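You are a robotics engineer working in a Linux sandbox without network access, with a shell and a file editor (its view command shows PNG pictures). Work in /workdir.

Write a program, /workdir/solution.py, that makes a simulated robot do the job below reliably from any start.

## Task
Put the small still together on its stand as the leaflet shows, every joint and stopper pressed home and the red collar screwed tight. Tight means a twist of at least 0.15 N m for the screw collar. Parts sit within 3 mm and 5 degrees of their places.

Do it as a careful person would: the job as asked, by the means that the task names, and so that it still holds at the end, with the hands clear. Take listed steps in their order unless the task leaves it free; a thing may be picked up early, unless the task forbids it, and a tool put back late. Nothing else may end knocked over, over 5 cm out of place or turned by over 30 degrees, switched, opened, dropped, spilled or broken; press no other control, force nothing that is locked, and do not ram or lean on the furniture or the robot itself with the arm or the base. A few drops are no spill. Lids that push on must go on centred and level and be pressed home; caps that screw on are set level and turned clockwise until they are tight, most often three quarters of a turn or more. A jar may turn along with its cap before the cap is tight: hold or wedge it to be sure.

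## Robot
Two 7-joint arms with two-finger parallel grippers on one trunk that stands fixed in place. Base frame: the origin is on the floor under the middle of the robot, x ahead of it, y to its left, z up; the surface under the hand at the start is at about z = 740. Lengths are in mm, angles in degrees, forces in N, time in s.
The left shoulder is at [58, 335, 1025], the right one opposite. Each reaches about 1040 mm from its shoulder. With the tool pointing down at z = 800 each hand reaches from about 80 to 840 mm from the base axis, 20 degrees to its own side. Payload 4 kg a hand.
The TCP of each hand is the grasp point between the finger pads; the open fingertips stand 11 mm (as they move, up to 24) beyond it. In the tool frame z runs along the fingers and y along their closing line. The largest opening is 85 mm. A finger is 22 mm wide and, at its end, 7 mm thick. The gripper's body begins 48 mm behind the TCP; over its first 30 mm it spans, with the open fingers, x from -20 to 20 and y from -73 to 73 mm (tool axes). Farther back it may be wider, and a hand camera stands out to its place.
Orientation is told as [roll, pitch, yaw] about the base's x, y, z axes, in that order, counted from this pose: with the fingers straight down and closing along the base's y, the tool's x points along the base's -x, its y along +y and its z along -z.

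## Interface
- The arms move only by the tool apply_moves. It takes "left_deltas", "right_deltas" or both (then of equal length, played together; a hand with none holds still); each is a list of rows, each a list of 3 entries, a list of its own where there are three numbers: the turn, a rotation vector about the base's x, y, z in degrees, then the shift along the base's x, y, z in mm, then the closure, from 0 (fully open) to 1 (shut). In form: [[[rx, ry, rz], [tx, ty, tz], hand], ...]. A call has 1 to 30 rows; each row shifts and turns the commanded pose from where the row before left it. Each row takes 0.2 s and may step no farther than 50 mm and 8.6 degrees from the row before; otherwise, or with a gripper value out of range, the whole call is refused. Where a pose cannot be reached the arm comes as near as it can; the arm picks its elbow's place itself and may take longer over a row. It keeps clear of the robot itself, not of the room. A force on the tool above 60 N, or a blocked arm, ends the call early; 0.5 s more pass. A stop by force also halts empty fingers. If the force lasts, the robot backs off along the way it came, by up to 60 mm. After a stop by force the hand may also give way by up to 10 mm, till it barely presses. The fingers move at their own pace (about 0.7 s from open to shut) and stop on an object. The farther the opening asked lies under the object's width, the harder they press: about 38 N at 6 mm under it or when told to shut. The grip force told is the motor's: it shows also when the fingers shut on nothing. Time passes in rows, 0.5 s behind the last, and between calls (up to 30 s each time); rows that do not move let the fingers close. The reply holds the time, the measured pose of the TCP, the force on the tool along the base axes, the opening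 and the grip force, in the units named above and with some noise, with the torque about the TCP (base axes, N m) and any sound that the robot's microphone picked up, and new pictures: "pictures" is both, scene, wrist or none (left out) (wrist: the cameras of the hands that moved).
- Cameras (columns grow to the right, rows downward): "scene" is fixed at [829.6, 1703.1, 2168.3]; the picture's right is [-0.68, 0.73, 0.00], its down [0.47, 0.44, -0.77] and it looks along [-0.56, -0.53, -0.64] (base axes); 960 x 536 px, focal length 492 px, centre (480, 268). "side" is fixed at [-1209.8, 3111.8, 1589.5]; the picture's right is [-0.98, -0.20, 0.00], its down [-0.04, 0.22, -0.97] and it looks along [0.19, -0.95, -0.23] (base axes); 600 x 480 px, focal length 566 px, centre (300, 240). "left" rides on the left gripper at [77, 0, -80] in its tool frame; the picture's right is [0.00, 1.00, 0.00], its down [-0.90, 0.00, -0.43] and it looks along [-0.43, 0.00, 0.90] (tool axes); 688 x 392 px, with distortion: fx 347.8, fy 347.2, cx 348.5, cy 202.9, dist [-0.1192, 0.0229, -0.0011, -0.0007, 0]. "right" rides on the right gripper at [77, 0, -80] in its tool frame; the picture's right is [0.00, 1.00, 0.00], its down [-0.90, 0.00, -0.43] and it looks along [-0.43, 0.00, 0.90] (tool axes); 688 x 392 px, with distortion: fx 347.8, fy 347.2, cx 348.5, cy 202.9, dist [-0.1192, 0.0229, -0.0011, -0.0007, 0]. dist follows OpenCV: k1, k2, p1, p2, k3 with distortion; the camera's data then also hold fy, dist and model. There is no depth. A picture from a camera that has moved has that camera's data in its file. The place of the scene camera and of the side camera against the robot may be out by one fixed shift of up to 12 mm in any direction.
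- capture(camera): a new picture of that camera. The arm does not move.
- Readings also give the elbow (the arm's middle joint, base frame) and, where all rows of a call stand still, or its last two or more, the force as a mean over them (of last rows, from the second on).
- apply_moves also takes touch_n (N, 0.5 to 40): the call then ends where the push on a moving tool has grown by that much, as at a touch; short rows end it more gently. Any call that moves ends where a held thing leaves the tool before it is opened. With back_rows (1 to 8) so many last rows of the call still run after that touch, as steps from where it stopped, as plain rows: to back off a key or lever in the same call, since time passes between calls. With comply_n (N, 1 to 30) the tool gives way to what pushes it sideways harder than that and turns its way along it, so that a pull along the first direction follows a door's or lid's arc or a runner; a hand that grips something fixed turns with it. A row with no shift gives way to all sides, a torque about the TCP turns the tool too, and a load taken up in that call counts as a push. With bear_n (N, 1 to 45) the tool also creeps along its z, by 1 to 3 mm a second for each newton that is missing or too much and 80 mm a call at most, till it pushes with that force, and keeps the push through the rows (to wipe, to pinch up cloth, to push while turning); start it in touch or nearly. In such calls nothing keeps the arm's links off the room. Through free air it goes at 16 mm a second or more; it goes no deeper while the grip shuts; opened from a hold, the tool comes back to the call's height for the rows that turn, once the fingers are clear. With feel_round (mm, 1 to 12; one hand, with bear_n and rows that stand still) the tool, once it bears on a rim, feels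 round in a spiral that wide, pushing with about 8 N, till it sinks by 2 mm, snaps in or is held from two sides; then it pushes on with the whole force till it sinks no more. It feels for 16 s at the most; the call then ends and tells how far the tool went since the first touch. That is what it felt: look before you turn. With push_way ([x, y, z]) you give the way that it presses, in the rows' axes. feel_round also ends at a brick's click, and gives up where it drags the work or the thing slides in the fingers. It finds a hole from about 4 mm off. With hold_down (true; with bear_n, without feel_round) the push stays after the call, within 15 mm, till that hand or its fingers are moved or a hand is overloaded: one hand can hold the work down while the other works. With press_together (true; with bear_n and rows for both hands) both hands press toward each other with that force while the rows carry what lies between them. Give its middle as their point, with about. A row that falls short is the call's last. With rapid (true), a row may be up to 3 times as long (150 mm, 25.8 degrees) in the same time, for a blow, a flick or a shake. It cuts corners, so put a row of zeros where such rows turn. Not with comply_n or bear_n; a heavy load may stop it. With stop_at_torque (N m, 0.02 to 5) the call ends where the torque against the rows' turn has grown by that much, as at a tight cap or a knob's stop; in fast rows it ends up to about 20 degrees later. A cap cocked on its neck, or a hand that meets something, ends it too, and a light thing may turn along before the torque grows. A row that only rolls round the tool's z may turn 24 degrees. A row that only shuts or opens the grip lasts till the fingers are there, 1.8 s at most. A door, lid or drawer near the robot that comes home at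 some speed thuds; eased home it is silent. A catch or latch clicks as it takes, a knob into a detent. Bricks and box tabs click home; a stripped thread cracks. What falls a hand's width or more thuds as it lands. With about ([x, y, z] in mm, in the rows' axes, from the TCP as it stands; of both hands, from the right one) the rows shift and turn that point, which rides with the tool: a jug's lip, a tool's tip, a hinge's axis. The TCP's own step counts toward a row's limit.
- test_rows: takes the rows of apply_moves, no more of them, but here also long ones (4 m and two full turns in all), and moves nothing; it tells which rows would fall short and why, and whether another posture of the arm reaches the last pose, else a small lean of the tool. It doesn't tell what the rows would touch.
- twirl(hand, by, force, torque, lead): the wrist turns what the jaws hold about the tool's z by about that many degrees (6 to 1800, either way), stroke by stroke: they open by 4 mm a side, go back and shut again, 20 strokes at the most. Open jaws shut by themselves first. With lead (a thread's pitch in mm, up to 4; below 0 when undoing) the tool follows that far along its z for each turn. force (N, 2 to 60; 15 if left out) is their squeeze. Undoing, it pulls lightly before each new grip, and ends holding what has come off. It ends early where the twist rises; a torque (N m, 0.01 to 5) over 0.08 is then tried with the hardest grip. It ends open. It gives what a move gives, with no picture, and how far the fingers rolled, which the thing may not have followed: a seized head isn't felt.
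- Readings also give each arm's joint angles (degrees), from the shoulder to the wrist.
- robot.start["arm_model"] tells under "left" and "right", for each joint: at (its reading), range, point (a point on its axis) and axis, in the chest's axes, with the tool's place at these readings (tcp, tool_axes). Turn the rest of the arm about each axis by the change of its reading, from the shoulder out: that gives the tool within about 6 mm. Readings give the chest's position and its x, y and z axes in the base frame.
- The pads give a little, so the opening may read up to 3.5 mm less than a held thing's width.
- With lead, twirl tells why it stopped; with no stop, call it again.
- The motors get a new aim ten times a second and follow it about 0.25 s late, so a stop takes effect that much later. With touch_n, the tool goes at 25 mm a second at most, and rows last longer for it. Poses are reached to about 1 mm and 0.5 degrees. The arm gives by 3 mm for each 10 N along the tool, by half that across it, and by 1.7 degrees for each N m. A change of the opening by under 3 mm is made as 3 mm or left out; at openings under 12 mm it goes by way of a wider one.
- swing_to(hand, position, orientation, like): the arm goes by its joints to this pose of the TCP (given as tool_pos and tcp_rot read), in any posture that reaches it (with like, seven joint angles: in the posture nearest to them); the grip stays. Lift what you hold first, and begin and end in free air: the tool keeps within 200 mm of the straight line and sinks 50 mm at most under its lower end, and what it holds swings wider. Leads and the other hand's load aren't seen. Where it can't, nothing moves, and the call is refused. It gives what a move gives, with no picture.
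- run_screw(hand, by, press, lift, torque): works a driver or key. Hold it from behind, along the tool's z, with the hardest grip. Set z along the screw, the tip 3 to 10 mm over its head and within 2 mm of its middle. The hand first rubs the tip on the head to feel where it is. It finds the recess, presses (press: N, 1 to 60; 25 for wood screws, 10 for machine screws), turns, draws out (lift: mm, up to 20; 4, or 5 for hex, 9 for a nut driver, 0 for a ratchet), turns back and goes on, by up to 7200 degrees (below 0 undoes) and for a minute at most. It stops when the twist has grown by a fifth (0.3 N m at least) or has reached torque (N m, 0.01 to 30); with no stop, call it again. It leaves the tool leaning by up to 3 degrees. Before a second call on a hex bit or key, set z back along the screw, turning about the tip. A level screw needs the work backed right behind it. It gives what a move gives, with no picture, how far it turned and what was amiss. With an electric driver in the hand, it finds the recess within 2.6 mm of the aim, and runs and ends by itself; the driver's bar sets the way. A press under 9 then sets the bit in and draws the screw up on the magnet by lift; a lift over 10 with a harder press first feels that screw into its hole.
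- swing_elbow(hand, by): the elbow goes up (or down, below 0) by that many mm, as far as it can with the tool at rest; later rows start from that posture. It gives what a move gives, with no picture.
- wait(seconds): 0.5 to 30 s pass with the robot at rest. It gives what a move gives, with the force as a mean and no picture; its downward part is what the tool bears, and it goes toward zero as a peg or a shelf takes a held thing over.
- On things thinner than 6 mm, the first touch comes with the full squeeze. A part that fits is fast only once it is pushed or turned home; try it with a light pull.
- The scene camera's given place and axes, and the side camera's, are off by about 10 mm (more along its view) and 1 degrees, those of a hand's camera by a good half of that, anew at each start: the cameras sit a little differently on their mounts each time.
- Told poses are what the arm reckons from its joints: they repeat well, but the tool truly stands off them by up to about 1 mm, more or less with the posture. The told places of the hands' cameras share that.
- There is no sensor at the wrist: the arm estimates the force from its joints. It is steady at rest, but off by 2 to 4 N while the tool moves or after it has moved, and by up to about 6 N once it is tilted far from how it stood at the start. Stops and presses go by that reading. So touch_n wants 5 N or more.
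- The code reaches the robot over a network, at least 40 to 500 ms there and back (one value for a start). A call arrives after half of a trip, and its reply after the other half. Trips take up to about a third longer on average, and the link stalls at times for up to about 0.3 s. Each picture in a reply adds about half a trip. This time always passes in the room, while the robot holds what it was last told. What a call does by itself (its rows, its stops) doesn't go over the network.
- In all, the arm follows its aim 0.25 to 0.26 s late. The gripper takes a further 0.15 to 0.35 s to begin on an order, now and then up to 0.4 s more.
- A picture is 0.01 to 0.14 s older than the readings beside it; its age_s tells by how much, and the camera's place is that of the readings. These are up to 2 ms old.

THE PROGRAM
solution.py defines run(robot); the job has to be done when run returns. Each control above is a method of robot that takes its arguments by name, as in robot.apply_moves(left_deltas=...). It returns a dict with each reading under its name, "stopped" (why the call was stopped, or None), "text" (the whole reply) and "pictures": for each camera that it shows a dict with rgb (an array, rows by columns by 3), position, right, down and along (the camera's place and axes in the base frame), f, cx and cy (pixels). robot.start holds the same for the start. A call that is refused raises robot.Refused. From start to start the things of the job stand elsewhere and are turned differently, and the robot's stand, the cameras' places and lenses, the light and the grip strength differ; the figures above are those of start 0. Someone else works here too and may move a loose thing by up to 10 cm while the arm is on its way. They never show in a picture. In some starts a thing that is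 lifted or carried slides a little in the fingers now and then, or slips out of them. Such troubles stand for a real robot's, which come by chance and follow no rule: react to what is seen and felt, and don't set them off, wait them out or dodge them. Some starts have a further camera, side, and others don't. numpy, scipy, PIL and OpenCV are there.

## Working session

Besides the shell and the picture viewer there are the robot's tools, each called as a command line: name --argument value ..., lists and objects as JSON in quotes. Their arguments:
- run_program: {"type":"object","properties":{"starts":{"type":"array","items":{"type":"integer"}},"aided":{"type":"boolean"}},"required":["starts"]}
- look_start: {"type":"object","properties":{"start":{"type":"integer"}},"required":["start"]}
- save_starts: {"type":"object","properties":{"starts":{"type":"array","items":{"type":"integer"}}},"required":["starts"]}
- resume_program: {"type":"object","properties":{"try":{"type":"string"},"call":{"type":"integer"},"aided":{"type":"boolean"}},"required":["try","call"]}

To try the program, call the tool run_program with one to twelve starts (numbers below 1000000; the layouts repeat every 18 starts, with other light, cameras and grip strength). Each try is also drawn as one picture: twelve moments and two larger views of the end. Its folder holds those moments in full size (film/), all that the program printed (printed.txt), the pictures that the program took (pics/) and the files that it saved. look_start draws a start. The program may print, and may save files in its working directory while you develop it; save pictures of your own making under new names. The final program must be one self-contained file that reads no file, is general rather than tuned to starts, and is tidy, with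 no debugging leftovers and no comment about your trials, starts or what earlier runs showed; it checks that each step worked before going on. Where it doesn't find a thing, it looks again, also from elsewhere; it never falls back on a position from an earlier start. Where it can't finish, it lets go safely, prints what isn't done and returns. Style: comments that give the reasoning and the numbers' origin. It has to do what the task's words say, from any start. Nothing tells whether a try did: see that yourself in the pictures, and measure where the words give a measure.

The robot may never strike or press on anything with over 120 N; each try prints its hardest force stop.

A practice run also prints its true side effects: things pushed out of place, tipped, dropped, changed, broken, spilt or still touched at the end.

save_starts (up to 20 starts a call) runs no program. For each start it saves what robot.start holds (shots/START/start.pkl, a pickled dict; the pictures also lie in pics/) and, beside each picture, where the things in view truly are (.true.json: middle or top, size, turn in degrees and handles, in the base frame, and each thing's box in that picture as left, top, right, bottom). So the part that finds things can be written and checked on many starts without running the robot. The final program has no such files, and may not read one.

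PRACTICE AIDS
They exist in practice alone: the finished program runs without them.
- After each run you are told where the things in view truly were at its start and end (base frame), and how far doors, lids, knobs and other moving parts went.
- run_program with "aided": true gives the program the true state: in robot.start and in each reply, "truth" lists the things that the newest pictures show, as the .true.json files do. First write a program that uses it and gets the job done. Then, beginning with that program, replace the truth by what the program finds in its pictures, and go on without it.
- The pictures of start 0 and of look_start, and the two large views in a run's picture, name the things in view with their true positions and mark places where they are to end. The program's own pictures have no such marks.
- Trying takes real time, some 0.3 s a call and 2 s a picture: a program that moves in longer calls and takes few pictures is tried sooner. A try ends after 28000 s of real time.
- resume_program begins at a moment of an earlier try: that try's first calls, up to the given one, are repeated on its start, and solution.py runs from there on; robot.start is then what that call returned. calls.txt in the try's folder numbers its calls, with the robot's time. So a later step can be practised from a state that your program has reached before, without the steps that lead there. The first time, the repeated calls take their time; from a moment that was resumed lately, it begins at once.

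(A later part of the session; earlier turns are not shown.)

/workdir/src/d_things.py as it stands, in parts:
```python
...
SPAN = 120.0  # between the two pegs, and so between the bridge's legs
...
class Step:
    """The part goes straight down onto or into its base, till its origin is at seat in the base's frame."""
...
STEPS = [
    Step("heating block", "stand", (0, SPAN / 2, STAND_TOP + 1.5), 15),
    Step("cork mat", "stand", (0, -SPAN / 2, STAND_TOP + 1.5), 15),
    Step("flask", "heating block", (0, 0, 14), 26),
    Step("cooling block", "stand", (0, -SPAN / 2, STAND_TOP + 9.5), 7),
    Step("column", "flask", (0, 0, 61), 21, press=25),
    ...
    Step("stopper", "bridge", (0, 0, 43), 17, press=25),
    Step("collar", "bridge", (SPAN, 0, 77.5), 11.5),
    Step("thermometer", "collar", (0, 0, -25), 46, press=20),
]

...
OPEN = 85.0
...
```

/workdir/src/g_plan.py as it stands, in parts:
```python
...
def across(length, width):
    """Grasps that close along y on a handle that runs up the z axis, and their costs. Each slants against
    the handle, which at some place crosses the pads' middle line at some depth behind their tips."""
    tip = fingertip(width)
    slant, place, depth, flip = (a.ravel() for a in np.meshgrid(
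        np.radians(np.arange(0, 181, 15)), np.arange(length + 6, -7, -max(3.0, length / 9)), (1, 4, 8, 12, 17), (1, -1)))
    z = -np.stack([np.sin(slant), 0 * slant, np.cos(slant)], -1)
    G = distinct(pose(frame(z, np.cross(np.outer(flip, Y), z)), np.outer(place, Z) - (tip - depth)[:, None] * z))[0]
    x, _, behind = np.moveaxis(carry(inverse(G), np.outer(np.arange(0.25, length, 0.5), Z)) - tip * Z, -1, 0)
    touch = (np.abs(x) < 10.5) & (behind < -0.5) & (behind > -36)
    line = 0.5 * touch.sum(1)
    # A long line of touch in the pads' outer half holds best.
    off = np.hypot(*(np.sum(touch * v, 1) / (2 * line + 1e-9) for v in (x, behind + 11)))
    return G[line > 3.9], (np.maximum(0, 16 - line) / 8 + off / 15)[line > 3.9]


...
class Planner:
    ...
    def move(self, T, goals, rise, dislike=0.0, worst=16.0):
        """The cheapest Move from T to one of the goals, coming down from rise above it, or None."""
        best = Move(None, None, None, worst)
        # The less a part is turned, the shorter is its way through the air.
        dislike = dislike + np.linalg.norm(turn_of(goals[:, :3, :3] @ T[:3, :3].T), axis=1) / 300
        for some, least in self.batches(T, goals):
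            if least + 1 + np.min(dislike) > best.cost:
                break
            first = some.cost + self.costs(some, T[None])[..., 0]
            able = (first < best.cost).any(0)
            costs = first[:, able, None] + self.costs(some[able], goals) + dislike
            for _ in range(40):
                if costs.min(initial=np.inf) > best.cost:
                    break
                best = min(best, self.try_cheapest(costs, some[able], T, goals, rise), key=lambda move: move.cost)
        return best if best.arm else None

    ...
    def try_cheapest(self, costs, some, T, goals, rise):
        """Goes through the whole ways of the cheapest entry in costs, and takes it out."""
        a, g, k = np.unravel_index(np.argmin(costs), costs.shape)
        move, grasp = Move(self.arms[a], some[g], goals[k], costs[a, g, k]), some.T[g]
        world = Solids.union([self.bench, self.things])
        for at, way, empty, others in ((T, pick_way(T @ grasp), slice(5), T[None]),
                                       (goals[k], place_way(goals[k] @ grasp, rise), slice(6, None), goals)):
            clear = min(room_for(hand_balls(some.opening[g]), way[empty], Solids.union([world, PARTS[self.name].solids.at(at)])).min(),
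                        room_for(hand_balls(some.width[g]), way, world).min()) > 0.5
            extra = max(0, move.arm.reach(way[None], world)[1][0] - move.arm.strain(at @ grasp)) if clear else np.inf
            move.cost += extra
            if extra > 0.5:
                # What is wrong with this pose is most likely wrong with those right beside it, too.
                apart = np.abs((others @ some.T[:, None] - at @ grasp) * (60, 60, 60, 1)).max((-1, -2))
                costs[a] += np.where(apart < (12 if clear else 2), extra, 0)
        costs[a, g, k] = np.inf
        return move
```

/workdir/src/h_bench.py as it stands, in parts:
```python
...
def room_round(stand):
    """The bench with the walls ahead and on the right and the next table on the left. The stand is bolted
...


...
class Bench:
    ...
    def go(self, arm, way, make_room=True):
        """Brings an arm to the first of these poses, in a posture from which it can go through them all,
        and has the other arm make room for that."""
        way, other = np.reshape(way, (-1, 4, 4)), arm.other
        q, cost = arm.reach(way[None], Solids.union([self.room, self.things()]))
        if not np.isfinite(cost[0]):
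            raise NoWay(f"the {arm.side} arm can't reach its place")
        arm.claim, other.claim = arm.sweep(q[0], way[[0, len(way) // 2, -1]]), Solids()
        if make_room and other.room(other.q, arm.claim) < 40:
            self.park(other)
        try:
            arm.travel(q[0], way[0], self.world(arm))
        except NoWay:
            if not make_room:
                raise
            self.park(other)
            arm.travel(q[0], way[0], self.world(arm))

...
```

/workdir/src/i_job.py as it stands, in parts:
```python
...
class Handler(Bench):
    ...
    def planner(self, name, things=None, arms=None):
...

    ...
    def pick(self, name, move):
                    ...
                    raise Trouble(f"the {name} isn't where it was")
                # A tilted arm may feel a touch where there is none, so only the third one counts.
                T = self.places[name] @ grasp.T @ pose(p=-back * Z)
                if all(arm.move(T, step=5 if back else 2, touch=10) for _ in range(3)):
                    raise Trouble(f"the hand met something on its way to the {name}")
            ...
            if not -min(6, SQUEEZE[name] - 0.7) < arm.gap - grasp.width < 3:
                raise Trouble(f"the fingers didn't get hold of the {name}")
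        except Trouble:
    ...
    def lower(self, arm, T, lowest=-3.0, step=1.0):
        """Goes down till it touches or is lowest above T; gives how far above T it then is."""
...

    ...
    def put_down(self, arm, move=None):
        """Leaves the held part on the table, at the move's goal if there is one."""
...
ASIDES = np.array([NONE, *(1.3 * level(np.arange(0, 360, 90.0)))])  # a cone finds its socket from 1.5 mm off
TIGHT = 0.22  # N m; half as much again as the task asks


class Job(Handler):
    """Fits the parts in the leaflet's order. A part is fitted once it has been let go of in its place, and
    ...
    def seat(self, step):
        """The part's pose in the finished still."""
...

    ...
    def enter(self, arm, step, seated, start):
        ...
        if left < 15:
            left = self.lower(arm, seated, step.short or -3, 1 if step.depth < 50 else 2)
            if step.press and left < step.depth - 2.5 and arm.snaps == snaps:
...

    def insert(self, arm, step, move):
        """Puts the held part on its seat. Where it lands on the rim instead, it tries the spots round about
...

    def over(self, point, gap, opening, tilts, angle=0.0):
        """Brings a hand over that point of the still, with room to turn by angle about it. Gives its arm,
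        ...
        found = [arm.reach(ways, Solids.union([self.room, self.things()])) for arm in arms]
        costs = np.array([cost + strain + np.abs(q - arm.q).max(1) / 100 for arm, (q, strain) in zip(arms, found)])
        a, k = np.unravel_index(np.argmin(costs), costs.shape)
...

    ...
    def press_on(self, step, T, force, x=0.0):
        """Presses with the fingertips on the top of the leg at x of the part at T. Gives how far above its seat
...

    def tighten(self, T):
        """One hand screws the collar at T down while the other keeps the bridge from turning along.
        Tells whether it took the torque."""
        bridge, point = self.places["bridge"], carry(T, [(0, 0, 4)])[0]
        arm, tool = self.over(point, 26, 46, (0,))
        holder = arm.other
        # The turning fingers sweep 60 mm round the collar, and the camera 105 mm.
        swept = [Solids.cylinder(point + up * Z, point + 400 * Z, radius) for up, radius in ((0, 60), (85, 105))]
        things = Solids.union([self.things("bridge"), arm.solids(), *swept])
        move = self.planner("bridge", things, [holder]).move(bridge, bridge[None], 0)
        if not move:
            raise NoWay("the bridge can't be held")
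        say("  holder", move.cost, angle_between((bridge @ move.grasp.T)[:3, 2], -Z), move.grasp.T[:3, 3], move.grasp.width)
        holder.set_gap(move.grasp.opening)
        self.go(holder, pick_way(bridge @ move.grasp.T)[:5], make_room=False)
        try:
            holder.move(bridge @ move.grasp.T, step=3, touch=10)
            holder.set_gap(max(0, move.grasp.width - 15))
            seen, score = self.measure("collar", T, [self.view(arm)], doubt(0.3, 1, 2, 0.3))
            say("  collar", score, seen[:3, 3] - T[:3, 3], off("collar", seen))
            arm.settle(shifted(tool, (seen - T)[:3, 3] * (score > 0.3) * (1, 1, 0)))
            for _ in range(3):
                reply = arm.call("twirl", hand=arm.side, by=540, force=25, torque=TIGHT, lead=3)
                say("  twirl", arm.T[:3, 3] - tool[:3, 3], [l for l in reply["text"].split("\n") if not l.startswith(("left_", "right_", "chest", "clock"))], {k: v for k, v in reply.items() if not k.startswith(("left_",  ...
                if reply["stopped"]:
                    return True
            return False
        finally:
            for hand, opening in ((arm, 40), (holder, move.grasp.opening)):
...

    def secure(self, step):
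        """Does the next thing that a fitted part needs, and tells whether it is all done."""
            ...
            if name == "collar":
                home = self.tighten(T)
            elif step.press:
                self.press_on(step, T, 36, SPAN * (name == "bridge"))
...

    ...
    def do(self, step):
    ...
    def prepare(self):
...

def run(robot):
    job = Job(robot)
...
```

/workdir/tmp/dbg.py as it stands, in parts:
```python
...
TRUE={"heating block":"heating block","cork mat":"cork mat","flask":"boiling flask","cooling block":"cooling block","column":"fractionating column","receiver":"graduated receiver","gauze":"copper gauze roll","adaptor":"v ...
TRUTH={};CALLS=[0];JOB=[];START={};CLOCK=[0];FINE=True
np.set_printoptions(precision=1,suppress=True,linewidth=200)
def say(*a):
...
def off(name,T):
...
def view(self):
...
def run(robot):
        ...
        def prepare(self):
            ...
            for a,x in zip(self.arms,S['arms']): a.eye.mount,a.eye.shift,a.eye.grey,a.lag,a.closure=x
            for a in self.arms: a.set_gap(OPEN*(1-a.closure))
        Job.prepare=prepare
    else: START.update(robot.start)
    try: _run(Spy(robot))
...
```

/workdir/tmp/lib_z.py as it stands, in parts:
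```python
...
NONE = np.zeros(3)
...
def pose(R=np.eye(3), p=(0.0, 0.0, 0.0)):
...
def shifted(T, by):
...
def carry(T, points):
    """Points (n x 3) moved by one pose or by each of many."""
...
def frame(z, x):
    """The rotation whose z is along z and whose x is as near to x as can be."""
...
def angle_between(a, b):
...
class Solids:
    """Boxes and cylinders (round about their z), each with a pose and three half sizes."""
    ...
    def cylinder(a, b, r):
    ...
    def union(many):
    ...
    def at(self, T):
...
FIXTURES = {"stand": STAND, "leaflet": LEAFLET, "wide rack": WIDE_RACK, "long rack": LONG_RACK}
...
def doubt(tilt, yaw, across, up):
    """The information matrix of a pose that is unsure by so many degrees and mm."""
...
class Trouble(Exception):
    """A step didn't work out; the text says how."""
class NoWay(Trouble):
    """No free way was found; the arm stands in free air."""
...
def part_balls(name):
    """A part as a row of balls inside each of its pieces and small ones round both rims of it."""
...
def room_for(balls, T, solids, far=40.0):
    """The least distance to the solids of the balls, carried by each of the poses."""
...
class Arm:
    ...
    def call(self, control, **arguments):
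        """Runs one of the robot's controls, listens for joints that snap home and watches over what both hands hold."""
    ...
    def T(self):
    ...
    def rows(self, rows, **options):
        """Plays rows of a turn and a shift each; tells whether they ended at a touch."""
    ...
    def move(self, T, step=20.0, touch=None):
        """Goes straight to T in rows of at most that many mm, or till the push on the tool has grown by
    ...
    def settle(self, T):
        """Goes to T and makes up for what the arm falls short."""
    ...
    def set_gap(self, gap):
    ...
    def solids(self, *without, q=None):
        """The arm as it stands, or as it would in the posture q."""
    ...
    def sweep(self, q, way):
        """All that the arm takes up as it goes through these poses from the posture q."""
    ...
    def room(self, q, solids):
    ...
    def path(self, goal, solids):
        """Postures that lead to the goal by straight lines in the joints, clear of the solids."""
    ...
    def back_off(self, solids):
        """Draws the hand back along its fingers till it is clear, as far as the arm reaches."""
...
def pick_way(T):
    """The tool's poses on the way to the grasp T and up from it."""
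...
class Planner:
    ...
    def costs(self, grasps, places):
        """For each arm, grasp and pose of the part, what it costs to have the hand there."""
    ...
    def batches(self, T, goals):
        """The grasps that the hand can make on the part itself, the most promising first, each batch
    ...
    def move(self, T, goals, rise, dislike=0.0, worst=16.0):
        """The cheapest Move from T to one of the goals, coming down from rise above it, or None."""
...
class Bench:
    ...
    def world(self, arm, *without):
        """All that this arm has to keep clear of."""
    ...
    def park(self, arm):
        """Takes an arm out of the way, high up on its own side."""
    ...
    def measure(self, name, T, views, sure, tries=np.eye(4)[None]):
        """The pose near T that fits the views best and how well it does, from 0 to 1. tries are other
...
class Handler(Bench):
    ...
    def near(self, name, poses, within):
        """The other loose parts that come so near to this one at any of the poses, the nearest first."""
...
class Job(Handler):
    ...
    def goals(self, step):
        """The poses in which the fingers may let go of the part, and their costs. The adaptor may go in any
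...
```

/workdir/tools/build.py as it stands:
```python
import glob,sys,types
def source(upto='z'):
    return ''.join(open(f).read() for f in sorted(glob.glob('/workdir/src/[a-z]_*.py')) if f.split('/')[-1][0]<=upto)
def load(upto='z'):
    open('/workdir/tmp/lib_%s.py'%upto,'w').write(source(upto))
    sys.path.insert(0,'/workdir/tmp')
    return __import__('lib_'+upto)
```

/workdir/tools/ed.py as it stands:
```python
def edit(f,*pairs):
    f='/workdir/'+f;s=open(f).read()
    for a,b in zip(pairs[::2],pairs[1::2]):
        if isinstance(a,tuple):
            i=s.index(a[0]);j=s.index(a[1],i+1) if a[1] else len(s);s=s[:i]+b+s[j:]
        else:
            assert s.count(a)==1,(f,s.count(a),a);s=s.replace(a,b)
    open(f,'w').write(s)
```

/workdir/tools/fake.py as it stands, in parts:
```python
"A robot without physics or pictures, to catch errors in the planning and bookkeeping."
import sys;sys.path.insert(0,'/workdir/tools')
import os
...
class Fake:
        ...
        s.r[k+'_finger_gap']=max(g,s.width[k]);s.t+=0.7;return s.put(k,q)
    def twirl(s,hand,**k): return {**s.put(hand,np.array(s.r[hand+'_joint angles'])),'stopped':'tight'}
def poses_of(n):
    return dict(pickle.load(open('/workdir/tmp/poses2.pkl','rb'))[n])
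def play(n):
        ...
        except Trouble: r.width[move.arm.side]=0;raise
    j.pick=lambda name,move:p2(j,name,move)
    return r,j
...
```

View /workdir/tmp/m.png

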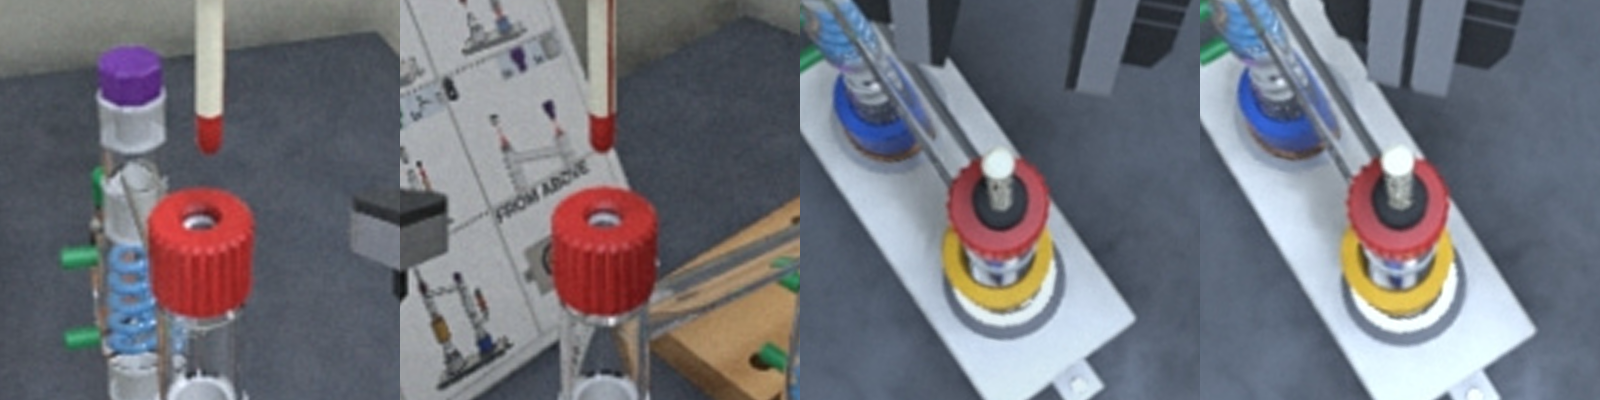

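```bash
cd /workdir && PYTHONPATH=tools python - <<'E'
from ed import edit
edit('src/d_things.py',
'''    Step("collar", "bridge", (SPAN, 0, 77.5), 11.5),
    Step("thermometer", "collar", (0, 0, -25), 46, press=20),
''','''    Step("collar", "bridge", (SPAN, 0, 70.3), 19, short=7.5),
    Step("thermometer", "collar", (0, 0, -27), 48),
''')
s=open('src/i_job.py').read()
a=s.index('    def tighten(self, T):');b=s.index('    def secure(self, step):')
s=s[:a]+'''    def tighten(self, T):
        """Screws the collar at T down, and tells whether it then took the torque twice. The pegs under the
        two towers keep the still from turning along."""
        arm, tool = self.over(carry(T, [(0, 0, 4)])[0], 26, 46, (0,))
        self.park(arm.other)
        seen, score = self.measure("collar", T, [self.view(arm)], doubt(0.3, 1, 2, 0.3))
        say("  collar", score, seen[:3, 3] - T[:3, 3], off("collar", seen))
        point, stops, self.placer = tool[:3, 3] + (seen - T)[:3, 3] * (score > 0.3) * (1, 1, 0), 0, arm
        lowest = point[2] - max(0, T[2, 3] - self.places["collar"][2, 3])
        try:
            for _ in range(8):
                # Each call leaves the tool a little askew.
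                arm.settle(pose(frame(-Z, arm.T[:3, 0]), np.append(point[:2], np.clip(arm.T[2, 3], lowest, point[2]))))
                reply = arm.call("twirl", hand=arm.side, by=450, force=25, torque=TIGHT, lead=PITCH)
                arm.closure = 1 - arm.gap / OPEN
                say("  twirl", arm.T[:3, 3] - point, reply["fingers rolled"], reply["strokes"], reply["stopped"])
                stops = stops + 1 if "twist" in (reply["stopped"] or "") else 0
                if stops > 1 and abs(reply["fingers rolled"]) < 45:
                    # The still has turned along through its 4 degrees of play, and is set back by half of that.
                    arm.set_gap(11)
                    arm.rows([(Z, NONE)] * 2)
                    return True
            return False
        finally:
            arm.set_gap(46)
            arm.back_off(self.world(arm))

'''+s[b:]
a=s.index('def run(robot):')
s=s[:a].rstrip()+'''

    def stand_back(self):
        """Puts down what a hand still holds and takes both hands away from the work."""
        for arm in self.arms:
            for _ in range(3):
                with contextlib.suppress(Trouble):
                    if arm.holds:
                        self.put_down(arm)
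                    self.park(arm)
                    break


def run(robot):
    job = Job(robot)
    try:
        job.prepare()
        for step in STEPS:
            job.do(step)
        print("The still is built.")
    except Trouble as trouble:
        print(f"Stopped, since {trouble}. Not done: {', '.join(step.name for step in STEPS if step.name not in job.home)}.")
    finally:
        job.stand_back()
'''
open('src/i_job.py','w').write(s)
edit('src/i_job.py',
'''TIGHT = 0.22  # N m; half as much again as the task asks
''','''TIGHT = 0.22  # N m; half as much again as the task asks
PITCH = 2.4  # the collar sinks by 7.5 mm in a little over three turns
''',
'''self.lower(arm, seated, step.short or -3, 1''','''self.lower(arm, seated, step.short - 3, 1''',
'''                home = self.tighten(T)
''','''                # A collar that has jammed takes the torque as well, so its height is felt.
                home = self.tighten(T) and self.press_on(step, self.places[name], 0) < 3.5
''')
edit('tmp/dbg.py','''        Job.prepare=prepare
''','''        Job.prepare=prepare;_do=Job.do;Job.do=lambda s,step:None if step.name in s.home else _do(s,step)
''','''            for a in self.arms: a.set_gap(OPEN*(1-a.closure))
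''','''            for a in self.arms: a.set_gap(OPEN*(1-a.closure))
            if 'patch' in globals(): patch(self)
''')
edit('tools/fake.py',"'stopped':'tight'}","'stopped':'twist','fingers rolled':3,'strokes':1}")
E
cat > tmp/exp.py <<'E'
def track(*names):
    say('  T',' | '.join('%s %s t%s y%s'%(n[:5],np.array(TRUTH[TRUE[n]]['centre']),TRUTH[TRUE[n]].get('tilt'),TRUTH[TRUE[n]].get('yaw')) for n in names if TRUE[n] in TRUTH))
ALL=('column','bridge','collar','stopper','thermometer','condenser')
def patch(self): self.places['collar']=self.seat(STEPS[-2])
def stand_back(self):
    a=self.arms[0]
    def look(): a.call('capture',camera='scene');track(*ALL)
    look()
    say('collar h',self.press_on(STEPS[-1],self.places['thermometer'],25));look()
    say('stopper',self.press_on(STEPS[-3],self.places['stopper'],36));look()
    arm, tool = self.over(carry(self.places['collar'], [(0, 0, 12)])[0], 26, 46, (0,));self.park(arm.other)
    arm.settle(shifted(tool,(0.5,-2,0)));look()
    def step(d):
        r=arm.call('apply_moves',**{arm.side+'_deltas':[[[0,0,d],[0,0,0],arm.closure]]+[[[0,0,0],[0,0,0],arm.closure]]*2})
        return r[arm.side+'_torque'][2]
    arm.set_gap(11)
    say('back',[step(d) for d in (0,1,1,0)]);look()
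    arm.set_gap(40);look()
    r=arm.call("twirl", hand=arm.side, by=450, force=25, torque=TIGHT, lead=PITCH);say('twirl',r['fingers rolled'],r['strokes'],r['stopped']);look()
    arm.set_gap(11);say('rest',step(0))
    for k in range(12):
        say('fwd',[step(-1.5 if k<4 else -4) for _ in range(4)]);look()
        if arm.q[6]>165 or arm.q[6]<-165: break
Job.stand_back=stand_back
E
python tools/mk.py tmp/dbg.py tmp/exp.py runs/013_start0/s0870.pkl
```

```text
(no output)
```

resume_program --try "013_start0" --call 870 --aided true

```text
start 0: the program ran to its end; ended at 1965 s after 192 calls; force stops 0; side effects: st cap is still touched; picture: runs/014_start0/film.png
truly, at the start (base frame, mm): heating block middle [490.0, 261.0, 760.0], turned -61.0 degrees; boiling flask middle [394.0, 89.0, 781.0], turned -167.0 degrees; copper gauze roll middle [655.0, 357.0, 788.0], turned -90.0 degrees; lagging sleeve middle [445.0, 388.0, 772.0], turned -128.0 degrees; cork mat middle [464.0, -322.0, 744.0], turned 90.0 degrees; cooling block middle [649.0, 62.0, 759.0], turned -50.0 degrees; graduated receiver middle [448.0, -227.0, 774.0], turned -18.0 degrees; sealing bush middle [637.0, -264.0, 773.0], turned -95.0 degrees; stem thermometer middle [629.0, -363.0, 796.0], turned -95.0 degrees; fractionating column middle [607.0, 213.0, 755.0], turned -85.0 degrees; vent adaptor middle [498.0, -10.0, 770.0], turned 8.0 degrees; coil condenser middle [524.0, -450.0, 753.0], turned -36.0 degrees; drying tube middle [757.0, -388.0, 751.0], turned -37.0 degrees; vent plug middle [694.0, -84.0, 749.0], turned -67.0 degrees; still bridge middle [756.0, 270.0, 752.0], turned 11.0 degrees; screw collar middle [633.0, -314.0, 777.0], turned -95.0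 degrees
truly, at the end (base frame, mm): heating block middle [545.0, 72.0, 782.0], turned -59.0 degrees; boiling flask middle [546.0, 72.0, 817.0], turned 82.0 degrees; lagging sleeve middle [546.0, 71.0, 897.0], turned 125.0 degrees; cork mat middle [545.0, -47.0, 766.0], turned 86.0 degrees; cooling block middle [424.0, 51.0, 766.0], turned -131.0 degrees; graduated receiver middle [376.0, 80.0, 760.0], turned 154.0 degrees; sealing bush middle [550.0, 73.0, 1042.0], turned 157.0 degrees; stem thermometer middle [550.0, 72.0, 1056.0], turned 151.0 degrees; fractionating column middle [547.0, 72.0, 913.0], turned -52.0 degrees; vent adaptor middle [358.0, 126.0, 757.0], turned 48.0 degrees; coil condenser middle [297.0, 154.0, 765.0], turned 48.0 degrees; drying tube middle [340.0, 174.0, 754.0], turned 48.0 degrees; vent plug middle [315.0, 199.0, 758.0], turned 46.0 degrees; still bridge middle [493.0, 95.0, 1001.0], turned 158.0 degrees; screw collar middle [549.0, 72.0, 1041.0], turned 109.0 degrees; joint stopper middle [438.0, 118.0, 1020.0], turned 36.0 degrees
The still is built.
cpu 10 calls 1062 fitted 17
```

```bash
cd /workdir; cat runs/014_start0/say.txt | cut -c1-260
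```

```text
872 thermometer right True 1.23 [545.4 72.7 1002.6] -60.00 tilts 15.00 15.00 @1704
876  seen 0.75 [[-0.2 -0.5 0 ]] err[0.7 -0.7 -0.7] t0
878  seen 0.79 [[-0.1 0 0 ]] err[0.6 -0.7 -0.7] t0
880  grip 6.00 5.40 [1 0.5 2.4]
893  mouth 0.67 [0.5 -3.6 -2 ]
893  held 0.58 [-0.1 0.1 0 -1 -0.8 1.4] 0.59 [-2.8 2.3 0 -3.1 -3.3 1.6]
893  -> 0.59 err[0.4 -1.2 0.2] t0
900  low 3.68 [0.9 -0.2 3.2]
903  after 0.73 [0.8 -2.3 4.9] 0.54 err[0.6 0.3 4 ] t1
903  over right 3.15 16.00 7.74
909  low -0.07 [1.7 0.5 7.2]
919  press -0.2:10 -0.2:11 -0.3:13 -0.4:14 -0.4:15 -0.5:16 -0.5:17 -0.4:18 -0.1:8 0.1:5 [0.8 1 ]
919  pressed on 0.03
921  T colum [545 71 913] t0 y59.0 | bridg [544 10 1000] t0 y-91.0 | colla [545 70 1041] t0 y-140.0 | stopp [543 -50 1017] t0 y148.0 | therm [545 70 1055] t0 y-98.0 | conde [551 -49 926] t1 y-90.0
921  over right 3.70 16.00 2.99
927  low 0.93 [1.6 -0.8 6.8]
945  press 0.0:8 -0.1:10 -0.6:11 -0.4:13 -0.4:14 -0.5:17 -0.5:18 -0.5:19 -0.5:22 -0.6:22 -0.7:24 -0.9:25 -0.9:27 -0.9:27 -1.1:30 -0.3:8 -0.2:7 -0.1:5 [0.9 0.7]
945  pressed on 0.83
946 collar h 0.83 @1823
947  T colum [545 71 913] t0 y59.0 | bridg [545 10 1000] t0 y-91.0 | colla [545 70 1041] t0 y-140.0 | stopp [544 -50 1017] t0 y148.0 | therm [546 70 1055] t0 y-98.0 | conde [552 -49 926] t1 y-90.0
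947  over right 2.78 8.00 1.95
954  low -1.72 [0.5 0.4 3.7]
975  press -0.2:6 -0.3:7 -0.4:10 -0.5:11 -0.5:13 -0.6:15 -0.7:17 -0.7:19 -0.8:21 -0.6:23 -0.7:25 -0.7:26 -0.8:28 -0.8:30 -1.1:32 -1.1:33 -1.1:35 -1.2:37 -1.2:38 -0.2:6 0.1:4 [0.4 -0.3]
975  pressed on -1.62
976 stopper -1.62 @1859
977  T colum [545 71 913] t1 y60.0 | bridg [545 10 1000] t1 y-90.0 | colla [545 70 1041] t1 y-139.0 | stopp [545 -50 1017] t1 y148.0 | therm [545 70 1055] t1 y-97.0 | conde [552 -49 926] t1 y-90.0
977  over left 3.56 0.00 13.00
990  T colum [545 71 913] t1 y60.0 | bridg [545 10 1000] t1 y-90.0 | colla [545 70 1041] t1 y-139.0 | stopp [545 -50 1017] t1 y148.0 | therm [545 70 1055] t1 y-97.0 | conde [552 -49 926] t1 y-90.0
995 back [-0.06, -0.09, -0.08, -0.1] @1892
996  T colum [545 71 913] t0 y62.0 | bridg [547 10 1000] t0 y-88.0 | colla [545 70 1041] t0 y-137.0 | stopp [549 -50 1017] t0 y150.0 | therm [545 70 1055] t0 y-95.0 | conde [555 -49 926] t1 y-90.0
998  T colum [545 71 913] t1 y62.0 | bridg [546 10 1000] t1 y-89.0 | colla [544 70 1041] t1 y-137.0 | stopp [547 -50 1017] t1 y150.0 | therm [544 70 1055] t1 y-96.0 | conde [553 -49 926] t1 y-90.0
999 twirl 19.00 2 the twist at the wrist rose to the torque asked for @1906
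1000  T colum [545 71 913] t0 y61.0 | bridg [545 10 1000] t0 y-89.0 | colla [545 69 1041] t1 y-138.0 | stopp [546 -50 1017] t0 y149.0 | therm [544 69 1055] t1 y-96.0 | conde [552 -50 926] t1 y-93.0
1002 rest -0.32 @1908
1006 fwd [-0.24, -0.16, -0.15, -0.13] @1913
1007  T colum [545 71 913] t0 y55.0 | bridg [539 11 1000] t0 y-95.0 | colla [545 71 1041] t0 y-144.0 | stopp [534 -48 1018] t0 y143.0 | therm [544 72 1055] t0 y-101.0 | conde [544 -49 927] t3 y-93.0
1011 fwd [-0.14, -0.17, -0.2, -0.13] @1918
1012  T colum [545 71 913] t0 y52.0 | bridg [537 12 1001] t0 y-99.0 | colla [546 71 1041] t0 y-147.0 | stopp [528 -48 1018] t0 y140.0 | therm [546 72 1056] t0 y-105.0 | conde [539 -48 927] t5 y-94.0
1016 fwd [0.04, -0.06, -0.13, -0.02] @1922
1017  T colum [546 72 913] t0 y48.0 | bridg [534 13 1001] t0 y-102.0 | colla [546 72 1041] t0 y-151.0 | stopp [522 -46 1019] t0 y137.0 | therm [546 72 1056] t0 y-108.0 | conde [534 -47 928] t7 y-97.0
1021 fwd [-0.11, 0.06, 0.16, 0.26] @1927
1022  T colum [546 71 914] t0 y45.0 | bridg [531 13 1001] t0 y-105.0 | colla [547 72 1042] t0 y-154.0 | stopp [516 -45 1019] t0 y134.0 | therm [547 72 1056] t0 y-111.0 | conde [530 -46 928] t9 y-99.0
1026 fwd [0.3, 0.25, 0.14, 0.2] @1932
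1027  T colum [546 71 915] t0 y43.0 | bridg [530 14 1003] t0 y-107.0 | colla [547 71 1043] t0 y-156.0 | stopp [512 -43 1020] t0 y132.0 | therm [547 72 1057] t0 y-113.0 | conde [526 -46 928] t10 y-101.0
1031 fwd [0.2, -0.13, -0.04, 0.19] @1936
1032  T colum [546 72 914] t0 y43.0 | bridg [528 16 1002] t0 y-107.0 | colla [546 73 1042] t0 y-156.0 | stopp [510 -41 1021] t0 y131.0 | therm [546 74 1057] t0 y-114.0 | conde [525 -45 928] t10 y-102.0
1036 fwd [0.22, 0.18, 0.02, -0.22] @1941
1037  T colum [545 72 915] t1 y28.0 | bridg [514 22 1003] t1 y-122.0 | colla [545 74 1043] t1 y-171.0 | stopp [482 -29 1021] t1 y117.0 | therm [545 74 1057] t1 y-128.0 | conde [499 -35 928] t13 y-116.0
1041 fwd [-0.17, -0.27, -0.22, -0.08] @1946
1042  T colum [546 73 913] t0 y12.0 | bridg [501 33 1001] t0 y-138.0 | colla [546 73 1041] t0 y173.0 | stopp [457 -7 1020] t0 y100.0 | therm [547 74 1056] t0 y-144.0 | conde [471 -18 918] t13 y-138.0
1046 fwd [-0.17, -0.23, -0.24, -0.15] @1950
1047  T colum [546 73 913] t1 y-4.0 | bridg [493 47 1001] t1 y-154.0 | colla [547 73 1041] t1 y157.0 | stopp [439 21 1019] t1 y84.0 | therm [548 74 1055] t1 y-160.0 | conde [441 10 910] t11 y137.0
1048  note heard: thud
1051 fwd [-0.09, -0.23, -0.11, -0.08] @1955
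1052  T colum [547 73 913] t1 y-20.0 | bridg [488 63 1001] t1 y-170.0 | colla [548 73 1041] t1 y141.0 | stopp [429 53 1020] t1 y68.0 | therm [549 74 1055] t1 y-176.0 | conde [297 154 765] t83 y48.0
1056 fwd [-0.22, -0.1, -0.1, -0.2] @1960
1057  T colum [547 72 913] t1 y-36.0 | bridg [489 79 1002] t1 y174.0 | colla [549 73 1041] t1 y125.0 | stopp [429 86 1020] t1 y52.0 | therm [550 73 1056] t1 y168.0 | conde [297 154 765] t83 y48.0
1061 fwd [-0.17, -0.25, -0.22, -0.16] @1964
1062  T colum [547 72 913] t1 y-52.0 | bridg [493 95 1001] t1 y158.0 | colla [549 72 1041] t1 y109.0 | stopp [438 118 1020] t1 y36.0 | therm [550 72 1056] t1 y151.0 | conde [297 154 765] t83 y48.0
```

```bash
cd /workdir && PYTHONPATH=tools python - <<'E'
from ed import edit
s=open('src/i_job.py').read()
a=s.index('    def tighten(self, T):');b=s.index('    def secure(self, step):')
s=s[:a]+'''    def hold_still(self, arm, point):
        """Has this hand hold the hot tower, out of the way of the other one as it turns about that point.
        The bridge gives a lever; the column is held by friction alone. Gives the opening for letting go."""
        # The turning fingers sweep 60 mm round the point, and the camera 105 mm.
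        swept = [Solids.cylinder(point + up * Z, point + 400 * Z, radius) for up, radius in ((-8, 60), (85, 105))]
        arm.other.claim = Solids.union(swept)
        for name in ("bridge", "column"):
            T, things = self.places[name], Solids.union([self.things(name), arm.other.solids(), *swept])
            if move := self.planner(name, things, [arm]).move(T, T[None], 0):
                break
        else:
            raise NoWay("the still can't be held")
        tool = T @ move.grasp.T
        say("  holder", name, move.cost, angle_between(tool[:3, 2], -Z), move.grasp.T[:3, 3], move.grasp.width)
        arm.set_gap(move.grasp.opening)
        self.go(arm, pick_way(tool)[:5], make_room=False)
        if all(arm.move(tool, step=3, touch=10) for _ in range(3)):
            raise Trouble(f"the hand met something on its way to the {name}")
        arm.set_gap(max(0, move.grasp.width - 15))
        say("  grip", arm.gap, arm.force)
        if abs(arm.gap - move.grasp.width) > 4:
            raise Trouble(f"the fingers didn't get hold of the {name}")

    def tighten(self, T):
        """One hand screws the collar at T down, while the other keeps the still from turning along, which would
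        tip the cold tower over. Tells whether the collar took the torque twice."""
        point, stops = carry(T, [(0, 0, 4)])[0], 0
        arm, tool = self.over(point, 26, 46, (0,))
        try:
            self.hold_still(arm.other, point)
            seen, score = self.measure("collar", T, [self.view(arm)], doubt(0.3, 1, 2, 0.3))
            say("  collar", score, seen[:3, 3] - T[:3, 3], off("collar", seen))
            x, y, top = tool[:3, 3] + (seen - T)[:3, 3] * (score > 0.3) * (1, 1, 0)
            for _ in range(8):
                # Each call leaves the tool a little askew.
                arm.settle(pose(frame(-Z, arm.T[:3, 0]), (x, y, np.clip(arm.T[2, 3], top - 7.5, top))))
                reply = arm.call("twirl", hand=arm.side, by=450, force=25, torque=TIGHT, lead=PITCH)
                arm.closure = 1 - arm.gap / OPEN
                say("  twirl", arm.T[:3, 3] - (x, y, top), reply["fingers rolled"], reply["strokes"], reply["stopped"], arm.other.force)
                stops = stops + 1 if "twist" in (reply["stopped"] or "") else 0
                if stops > 1 and abs(reply["fingers rolled"]) < 45:
                    return True
            return False
        finally:
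            for hand in (arm, arm.other):
                hand.set_gap(min(hand.gap + 10, OPEN))
                hand.back_off(self.world(hand))

'''+s[b:]
s=s.replace('''TIGHT = 0.22  # N m; half as much again as the task asks''','''TIGHT = 0.3  # N m; twice what the task asks, since the torque is only reckoned from the joints''')
s=s.replace(''' Gives the opening for letting go."""
        # The turning''','''"""
        # The turning''')
open('src/i_job.py','w').write(s)
edit('src/h_bench.py','''        arm.claim, other.claim = arm.sweep(q[0], way[[0, len(way) // 2, -1]]), Solids()
        if make_room and other.room(other.q, arm.claim) < 40:
            self.park(other)
''','''        arm.claim = arm.sweep(q[0], way[[0, len(way) // 2, -1]])
        if make_room:
            other.claim = Solids()
            if other.room(other.q, arm.claim) < 40:
                self.park(other)
''')
E
cat > tmp/hold.py <<'E'
import sys;sys.path.insert(0,'/workdir/tools');sys.argv.append('-v')
from fake import *
P=pickle.load(open('/workdir/tmp/poses2.pkl','rb'))
print({n:tuple(dict(P[n])['stand'][:2,3].round()) for n in sorted(P)} if isinstance(P,dict) else len(P))
for x in (595,545):
  for y in (-88,-38,12,62):
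    r,j=play(0);d=np.array([x,y,740.])-j.places['stand'][:3,3];j.places={k:shifted(j.places[k],d) for k in FIXTURES};j.room=room_round(j.places['stand'][:3,3])
    for st in STEPS[:-1]: j.places[st.name]=j.seat(st);j.fitted.append(st.name)
    for a in j.arms: j.park(a)
    hs=Job.hold_still
    def h2(arm,point):
        try: hs(j,arm,point)
        except Trouble as e:
            if 'get hold' not in str(e): raise
    j.hold_still=h2
    print('==',x,y)
    try: print(j.tighten(shifted(j.places['collar'],7.5*Z)),j.press_on(STEPS[-2],j.places['collar'],0))
    except Trouble as e: print(repr(e))
E
timeout 550 python tmp/hold.py 2>&1 | grep -v 'twirl\|collar\|grip\|low\|pressed' | sed 's/np.float64//g'
```

```text
{0: ((545.0), (13.0)), 1: ((596.0), (61.0)), 2: ((544.0), (12.0)), 3: ((545.0), (-89.0)), 4: ((545.0), (62.0)), 5: ((595.0), (61.0)), 6: ((595.0), (63.0)), 7: ((596.0), (61.0)), 8: ((544.0), (12.0)), 9: ((595.0), (-37.0)), 10: ((545.0), (12.0)), 11: ((595.0), (-39.0)), 12: ((595.0), (-38.0)), 13: ((543.0), (-87.0))}
== 595 -88
  over right 5.8 0.0 13.0
NoWay("the still can't be held")
== 595 -38
  over left 6.0 0.0 13.0
  holder bridge 4.1 30.0 [-6.   0.  61.5] 24.6
  over left 3.6 8.0 1.9
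True -1.1482370609883219e-10
== 595 12
  over left 3.4 0.0 13.0
  holder bridge 4.1 30.0 [-6.   0.  61.5] 24.6
  over left 3.2 8.0 1.9
True -5.161382432561368e-11
== 595 62
  over left 2.7 0.0 13.0
  holder bridge 4.1 30.0 [-6.   0.  61.5] 24.6
  over left 2.8 8.0 1.9
True -2.546585164964199e-11
== 545 -88
  over right 2.7 0.0 13.0
NoWay("the still can't be held")
== 545 -38
  over left 2.8 0.0 13.0
  holder bridge 4.1 30.0 [-6.   0.  61.5] 24.6
  over left 2.8 8.0 1.9
True -2.4556356947869062e-11
== 545 12
  over left 2.1 0.0 13.0
  holder bridge 4.1 30.0 [-6.   0.  61.5] 24.6
  over left 2.7 8.0 1.9
True -1.4097167877480388e-11
== 545 62
  over left 1.7 0.0 13.0
  holder bridge 4.1 30.0 [-6.   0.  61.5] 24.6
  over left 2.7 8.0 1.9
True -8.640199666842818e-12
```

```bash
cd /workdir && PYTHONPATH=tools python - <<'E'
from ed import edit
edit('src/g_plan.py','''((T, pick_way(T @ grasp), slice(5), T[None]),''','''((T, pick_way(T @ grasp)[:None if rise else 5], slice(5), T[None]),''',
'''        """The cheapest Move from T to one of the goals, coming down from rise above it, or None."""''',
'''        """The cheapest Move from T to one of the goals, coming down from rise above it, or None.
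        With no rise, the part is only held."""''')
edit('src/i_job.py','''tilts, angle=0.0):''','''tilts, angle=0.0, shun_right=0.0):''',
'''costs = np.array([cost + strain + np.abs(q - arm.q).max(1) / 100 for arm''','''costs = np.array([cost + strain + np.abs(q - arm.q).max(1) / 100 + shun_right * (arm.sign < 0) for arm''',
'''        arm, tool = self.over(point, 26, 46, (0,))
''','''        # The bridge is free to be held only from the right.
        arm, tool = self.over(point, 26, 46, (0,), shun_right=10)
''')
E
sed -i 's/for y in (-88,-38,12,62)/for y in (-88,)/' tmp/hold.py
timeout 550 python tmp/hold.py 2>&1 | grep -v 'twirl\|collar\|grip\|low\|pressed' | sed 's/np.float64//g'; python - <<'E'
import json,glob
for n in range(14,18):
    seen={}
    for f in glob.glob(f'/workdir/shots/{n}/pics/*.true.json'):
        d=json.load(open(f));d=d['things'] if isinstance(d,dict) else d
        for t in d: seen[t['name']]=t
    print(n,[(k[:12],[int(v) for v in t['centre']],t.get('tilt')) for k,t in seen.items()])
E
```

```text
{0: ((545.0), (13.0)), 1: ((596.0), (61.0)), 2: ((544.0), (12.0)), 3: ((545.0), (-89.0)), 4: ((545.0), (62.0)), 5: ((595.0), (61.0)), 6: ((595.0), (63.0)), 7: ((596.0), (61.0)), 8: ((544.0), (12.0)), 9: ((595.0), (-37.0)), 10: ((545.0), (12.0)), 11: ((595.0), (-39.0)), 12: ((595.0), (-38.0)), 13: ((543.0), (-87.0))}
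== 595 -88
  over right 15.8 0.0 13.0
  holder bridge 6.7 90.0 [131.7   3.1  47. ] 24.0
  over right 3.7 8.0 1.9
True -9.640643838793039e-11
== 545 -88
  over left 3.7 0.0 13.0
  holder bridge 4.1 30.0 [-6.   0.  61.5] 24.6
  over right 3.2 8.0 1.9
True -2.1827872842550278e-11
14 [('heating bloc', [508, 126, 760], 0), ('boiling flas', [413, 256, 781], 0), ('copper gauze', [655, 257, 788], 0), ('lagging slee', [845, 177, 772], 0), ('cork mat', [763, -379, 744], 0), ('cooling bloc', [374, -337, 759], 0), ('graduated re', [503, -535, 774], 0), ('sealing bush', [610, -342, 773], 0), ('stem thermom', [619, -441, 796], 0), ('fractionatin', [708, 264, 755], 92), ('vent adaptor', [663, -15, 751], 90), ('coil condens', [437, -177, 753], 90), ('drying tube', [568, -311, 751], 90), ('vent plug', [669, -113, 749], 90), ('still bridge', [594, 383, 752], 90), ('screw collar', [615, -391, 777], 0)]
15 [('heating bloc', [405, 356, 760], 0), ('boiling flas', [733, 7, 781], 0), ('copper gauze', [705, 307, 788], 0), ('lagging slee', [791, 212, 772], 0), ('cork mat', [416, -111, 744], 0), ('cooling bloc', [439, -509, 759], 0), ('graduated re', [696, -147, 774], 0), ('sealing bush', [664, -318, 773], 0), ('stem thermom', [660, -418, 796], 0), ('fractionatin', [531, 123, 755], 92), ('vent adaptor', [436, -361, 751], 90), ('coil condens', [771, -83, 753], 90), ('drying tube', [559, -245, 751], 90), ('vent plug', [792, -317, 749], 90), ('still bridge', [537, 288, 752], 90), ('screw collar', [662, -368, 777], 0)]
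16 [('heating bloc', [383, 205, 760], 0), ('boiling flas', [593, 389, 781], 0), ('copper gauze', [735, 477, 788], 0), ('lagging slee', [501, 237, 772], 0), ('cork mat', [370, -82, 744], 0), ('cooling bloc', [707, 44, 759], 0), ('graduated re', [460, 62, 774], 0), ('sealing bush', [670, -221, 773], 0), ('stem thermom', [671, -321, 796], 0), ('fractionatin', [657, 263, 755], 92), ('vent adaptor', [532, -282, 751], 90), ('coil condens', [803, -130, 765], 79), ('drying tube', [809, -189, 751], 90), ('vent plug', [663, -380, 749], 90), ('still bridge', [717, 165, 752], 90), ('screw collar', [671, -271, 777], 0)]
17 [('heating bloc', [658, 494, 760], 0), ('boiling flas', [540, 362, 781], 0), ('copper gauze', [754, 446, 788], 0), ('lagging slee', [925, 481, 772], 0), ('cork mat', [775, 56, 744], 0), ('cooling bloc', [477, 20, 759], 0), ('graduated re', [876, -380, 774], 0), ('sealing bush', [722, -174, 773], 0), ('stem thermom', [723, -274, 796], 0), ('fractionatin', [621, 289, 755], 92), ('vent adaptor', [498, -279, 751], 90), ('coil condens', [721, -382, 753], 90), ('drying tube', [568, -331, 751], 90), ('vent plug', [754, 138, 749], 90), ('still bridge', [769, 380, 777], 3), ('screw collar', [723, -224, 777], 0)]
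```

```bash
cd /workdir && sed -i 's/FINE=True/FINE=False/' tmp/dbg.py && python - <<'E'
import re
s=open('/workdir/tools/fake.py').read()
s=s.replace("    j.pick=lambda","""    hs=Job.hold_still
    def h2(arm,point):
        try: hs(j,arm,point)
        except Trouble as e:
            if 'get hold' not in str(e): raise
    j.hold_still=h2
    j.pick=lambda""")
open('/workdir/tools/fake.py','w').write(s)
E
(timeout 570 python tools/fake.py 3 1 2 4 5 > tmp/fa.txt 2>&1 &) ; timeout 570 python tools/fake.py 6 7 8 9 10 > tmp/fb.txt 2>&1; sleep 5; cat > tmp/fsum.py <<'E'
import sys,re
for f in sys.argv[1:]:
    out=''
    for l in open(f):
        l=l.strip()
        m=re.match(r'(.*) (left|right) (True|False) ([\d.]+) .* tilts ([\d.]+) ([\d.]+)',l)
        if m:
            if float(m[4])>5 or m[3]=='False': out+=' | %s%s %s (%d,%d)'%(m[1],'' if m[3]=='True' else '*',m[4],float(m[5]),float(m[6]))
        elif l.startswith('=='): out+='\n'+l
        elif l.startswith('aside'): out+=' | '+l.split('[')[0]
        elif 'cornered' in l: pass
        else: out+=' | '+l[:90]
    print(out)
E
python tmp/fsum.py tmp/fa.txt tmp/fb.txt
```

```text
== layout 3 | aside drying tube right 2.4  | aside condenser right 0.3  | !! no way was found to take the cork mat | !! no way was found to take the cork mat | !! no way was found to take the cork mat | !! no way was found to take the cork mat | !! no way was found to take the cork mat | !! cork mat Trouble('no way was found to take the cork mat') | adaptor* 5.3 (15,15) | condenser 5.1 (15,105) | bridge* 6.5 (60,30) | plug 6.0 (15,75) | robot 1268 s, 589 calls, 116 pics, cpu 105
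== layout 1 | aside gauze left 3.4  | aside plug right 2.6  | gauze 6.3 (0,90) | adaptor 5.5 (15,90) | bridge* 6.1 (43,45) | bush 5.9 (45,45) | stopper* 7.9 (18,18) | robot 1293 s, 605 calls, 121 pics, cpu 130
== layout 2 | adaptor 5.1 (0,90) | bridge* 6.4 (60,30) | plug* 11.8 (15,15) | plug 5.4 (30,60) | stopper 6.8 (29,60) | robot 1229 s, 566 calls, 112 pics, cpu 108
== layout 4 | adaptor 5.5 (45,45) | bridge* 6.3 (60,30) | plug 6.6 (15,75) | robot 1155 s, 535 calls, 105 pics, cpu 108
== layout 5 | adaptor* 5.8 (30,30) | plug 5.2 (15,75) | bush 5.9 (45,45) | robot 1200 s, 550 calls, 107 pics, cpu 84

== layout 6 | bridge* 5.7 (45,45) | plug 6.3 (15,90) | bush 5.9 (45,45) | stopper 6.5 (23,90) | robot 1196 s, 549 calls, 106 pics, cpu 102
== layout 7 | condenser* 5.9 (45,45) | bridge* 7.1 (15,75) | bush 5.9 (45,45) | stopper 5.4 (42,30) | robot 1246 s, 573 calls, 112 pics, cpu 112
== layout 8 | aside plug right 2.6  | cork mat 5.4 (0,0) | adaptor* 5.1 (0,0) | bridge 7.0 (60,80) | plug 5.4 (15,75) | robot 1209 s, 558 calls, 112 pics, cpu 99
== layout 9 | condenser 5.4 (21,75) | bridge* 7.8 (30,60) | plug 7.1 (15,105) | robot 1169 s, 539 calls, 103 pics, cpu 92
== layout 10 | aside flask right 0.5  | !! no way was found to take the cork mat | !! no way was found to take the cork mat | !! no way was found to take the cork mat | !! no way was found to take the cork mat
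```

```bash
cd /workdir && cat > tmp/cork.py <<'E'
import sys;sys.path.insert(0,'/workdir/tools');sys.argv.append('-v')
from fake import *
for n in (3,10):
    r,j=play(n);T=j.places['cork mat'];print(n,T[:3,3],j.places['stand'][:3,3],j.near('cork mat',T[None],90))
    for k in FIXTURES: print(k,j.places[k][:3,3],room_for(part_balls('cork mat'),T,FIXTURES[k].solids.at(j.places[k]),300))
    for k in j.near('cork mat',T[None],90): del j.places[k]
    p=j.planner('cork mat');goals=j.goals(STEPS[1])[0]
    for some,least in p.batches(T,goals):
        c=p.costs(some,T[None])[...,0];g=p.costs(some,goals).min(2);print(len(some.T),least,np.isfinite(c).sum(1),c.min(1),np.isfinite(g).sum(1),(c+g+some.cost).min(1))
    print(p.move(T,goals,30))
E
timeout 300 python tmp/cork.py; cat tmp/fb.txt | tail -3
```

```text
3 [ 781.1 -581.6  740.6] [545.1 -88.9 740.6] []
stand [545.1 -88.9 740.6] 300.0
leaflet [768.2 -89.1 743.4] 254.1739469016798
wide rack [ 684.4 -379.6  740.7] 58.67440591436167
long rack [655.4 200.9 740.2] 300.0
96 1.905433535291614 [0 0] [inf inf] [96 96] [inf inf]
96 2.7191106016088127 [0 0] [inf inf] [96 96] [inf inf]
36 3.840489604908302 [0 0] [inf inf] [36 36] [inf inf]
None
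10 [ 802.3 -361.8  740.2] [544.7  12.  740.2] ['adaptor']
stand [544.7  12.  740.2] 295.5458578573613
leaflet [767.8  12.  743.2] 135.21343639216286
wide rack [ 623.8 -274.3  740.4] 78.06651011041092
long rack [714. 281. 740.] 300.0
96 1.9054335352916136 [0 0] [inf inf] [96 96] [inf inf]
96 2.7191106016088122 [0 0] [inf inf] [96 96] [inf inf]
44 3.840489604908303 [0 4] [inf 9.6] [44 44] [ inf 22.4]
None
!! no way was found to take the cork mat
!! no way was found to take the cork mat
!! no way was found to take the cork mat
```

```bash
cd /workdir && PYTHONPATH=tools python - <<'E'
from ed import edit
edit('src/g_plan.py','''    return G[line > 3.9], (np.maximum(0, 16 - line) / 8 + off / 15)[line > 3.9]''','''    holds = line > min(3.9, 0.42 * length)
    return G[holds], (np.maximum(0, 16 - line) / 8 + off / 15)[holds]''')
E
timeout 300 python tmp/cork.py | grep -v '^stand\|^leaf\|rack' | cut -c1-200
```

```text
3 [ 781.1 -581.6  740.6] [545.1 -88.9 740.6] []
232 1.905433535291614 [ 0 32] [inf 0.1] [232 232] [inf 3.5]
96 2.6911783164869387 [0 0] [inf inf] [96 96] [inf inf]
172 3.7255744849964847 [ 0 32] [inf 0.1] [172 172] [inf  5.]
Move(arm=<lib_x.Arm object at 0x7f7fb2133d90>, grasp=Grasps(T=array([[-1. ,  0. , -0.3,  4. ],
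       [ 0. ,  1. ,  0. ,  0. ],
       [ 0.3,  0. , -1. , 23. ],
       [ 0. ,  0. ,  0. ,  1. ]]), width=np.float64(57.6), opening=np.float64(69.6), cost=np.float64(2.2790558736519935)), goal=array([[  -0.7,   -0.7,    0. ,  545. ],
       [   0.7,   -0.7,    0. , -148.9],
       [   0. ,    0. ,    1. ,  762.6],
       [   0. ,    0. ,    0. ,    1. ]]), cost=np.float64(3.564081956548909))
10 [ 802.3 -361.8  740.2] [544.7  12.  740.2] ['adaptor']
240 1.9054335352916136 [ 0 40] [inf 0.1] [240 240] [inf 3.5]
96 2.691178316486939 [0 0] [inf inf] [96 96] [inf inf]
188 3.7255744849964847 [ 0 44] [inf 0.1] [188 188] [inf  5.]
Move(arm=<lib_x.Arm object at 0x7f7fa347ac40>, grasp=Grasps(T=array([[ 0.5,  0.9,  0.1, -2. ],
       [ 0.8, -0.5,  0.2, -3.5],
       [ 0.3,  0. , -1. , 23. ],
       [ 0. ,  0. ,  0. ,  1. ]]), width=np.float64(57.6), opening=np.float64(69.6), cost=np.float64(2.2790558736519926)), goal=array([[ -0. ,   1. ,   0. , 544.7],
       [ -1. ,  -0. ,   0. , -48. ],
       [  0. ,   0. ,   1. , 762.2],
       [  0. ,   0. ,   0. ,   1. ]]), cost=np.float64(3.5638573548529164))
```

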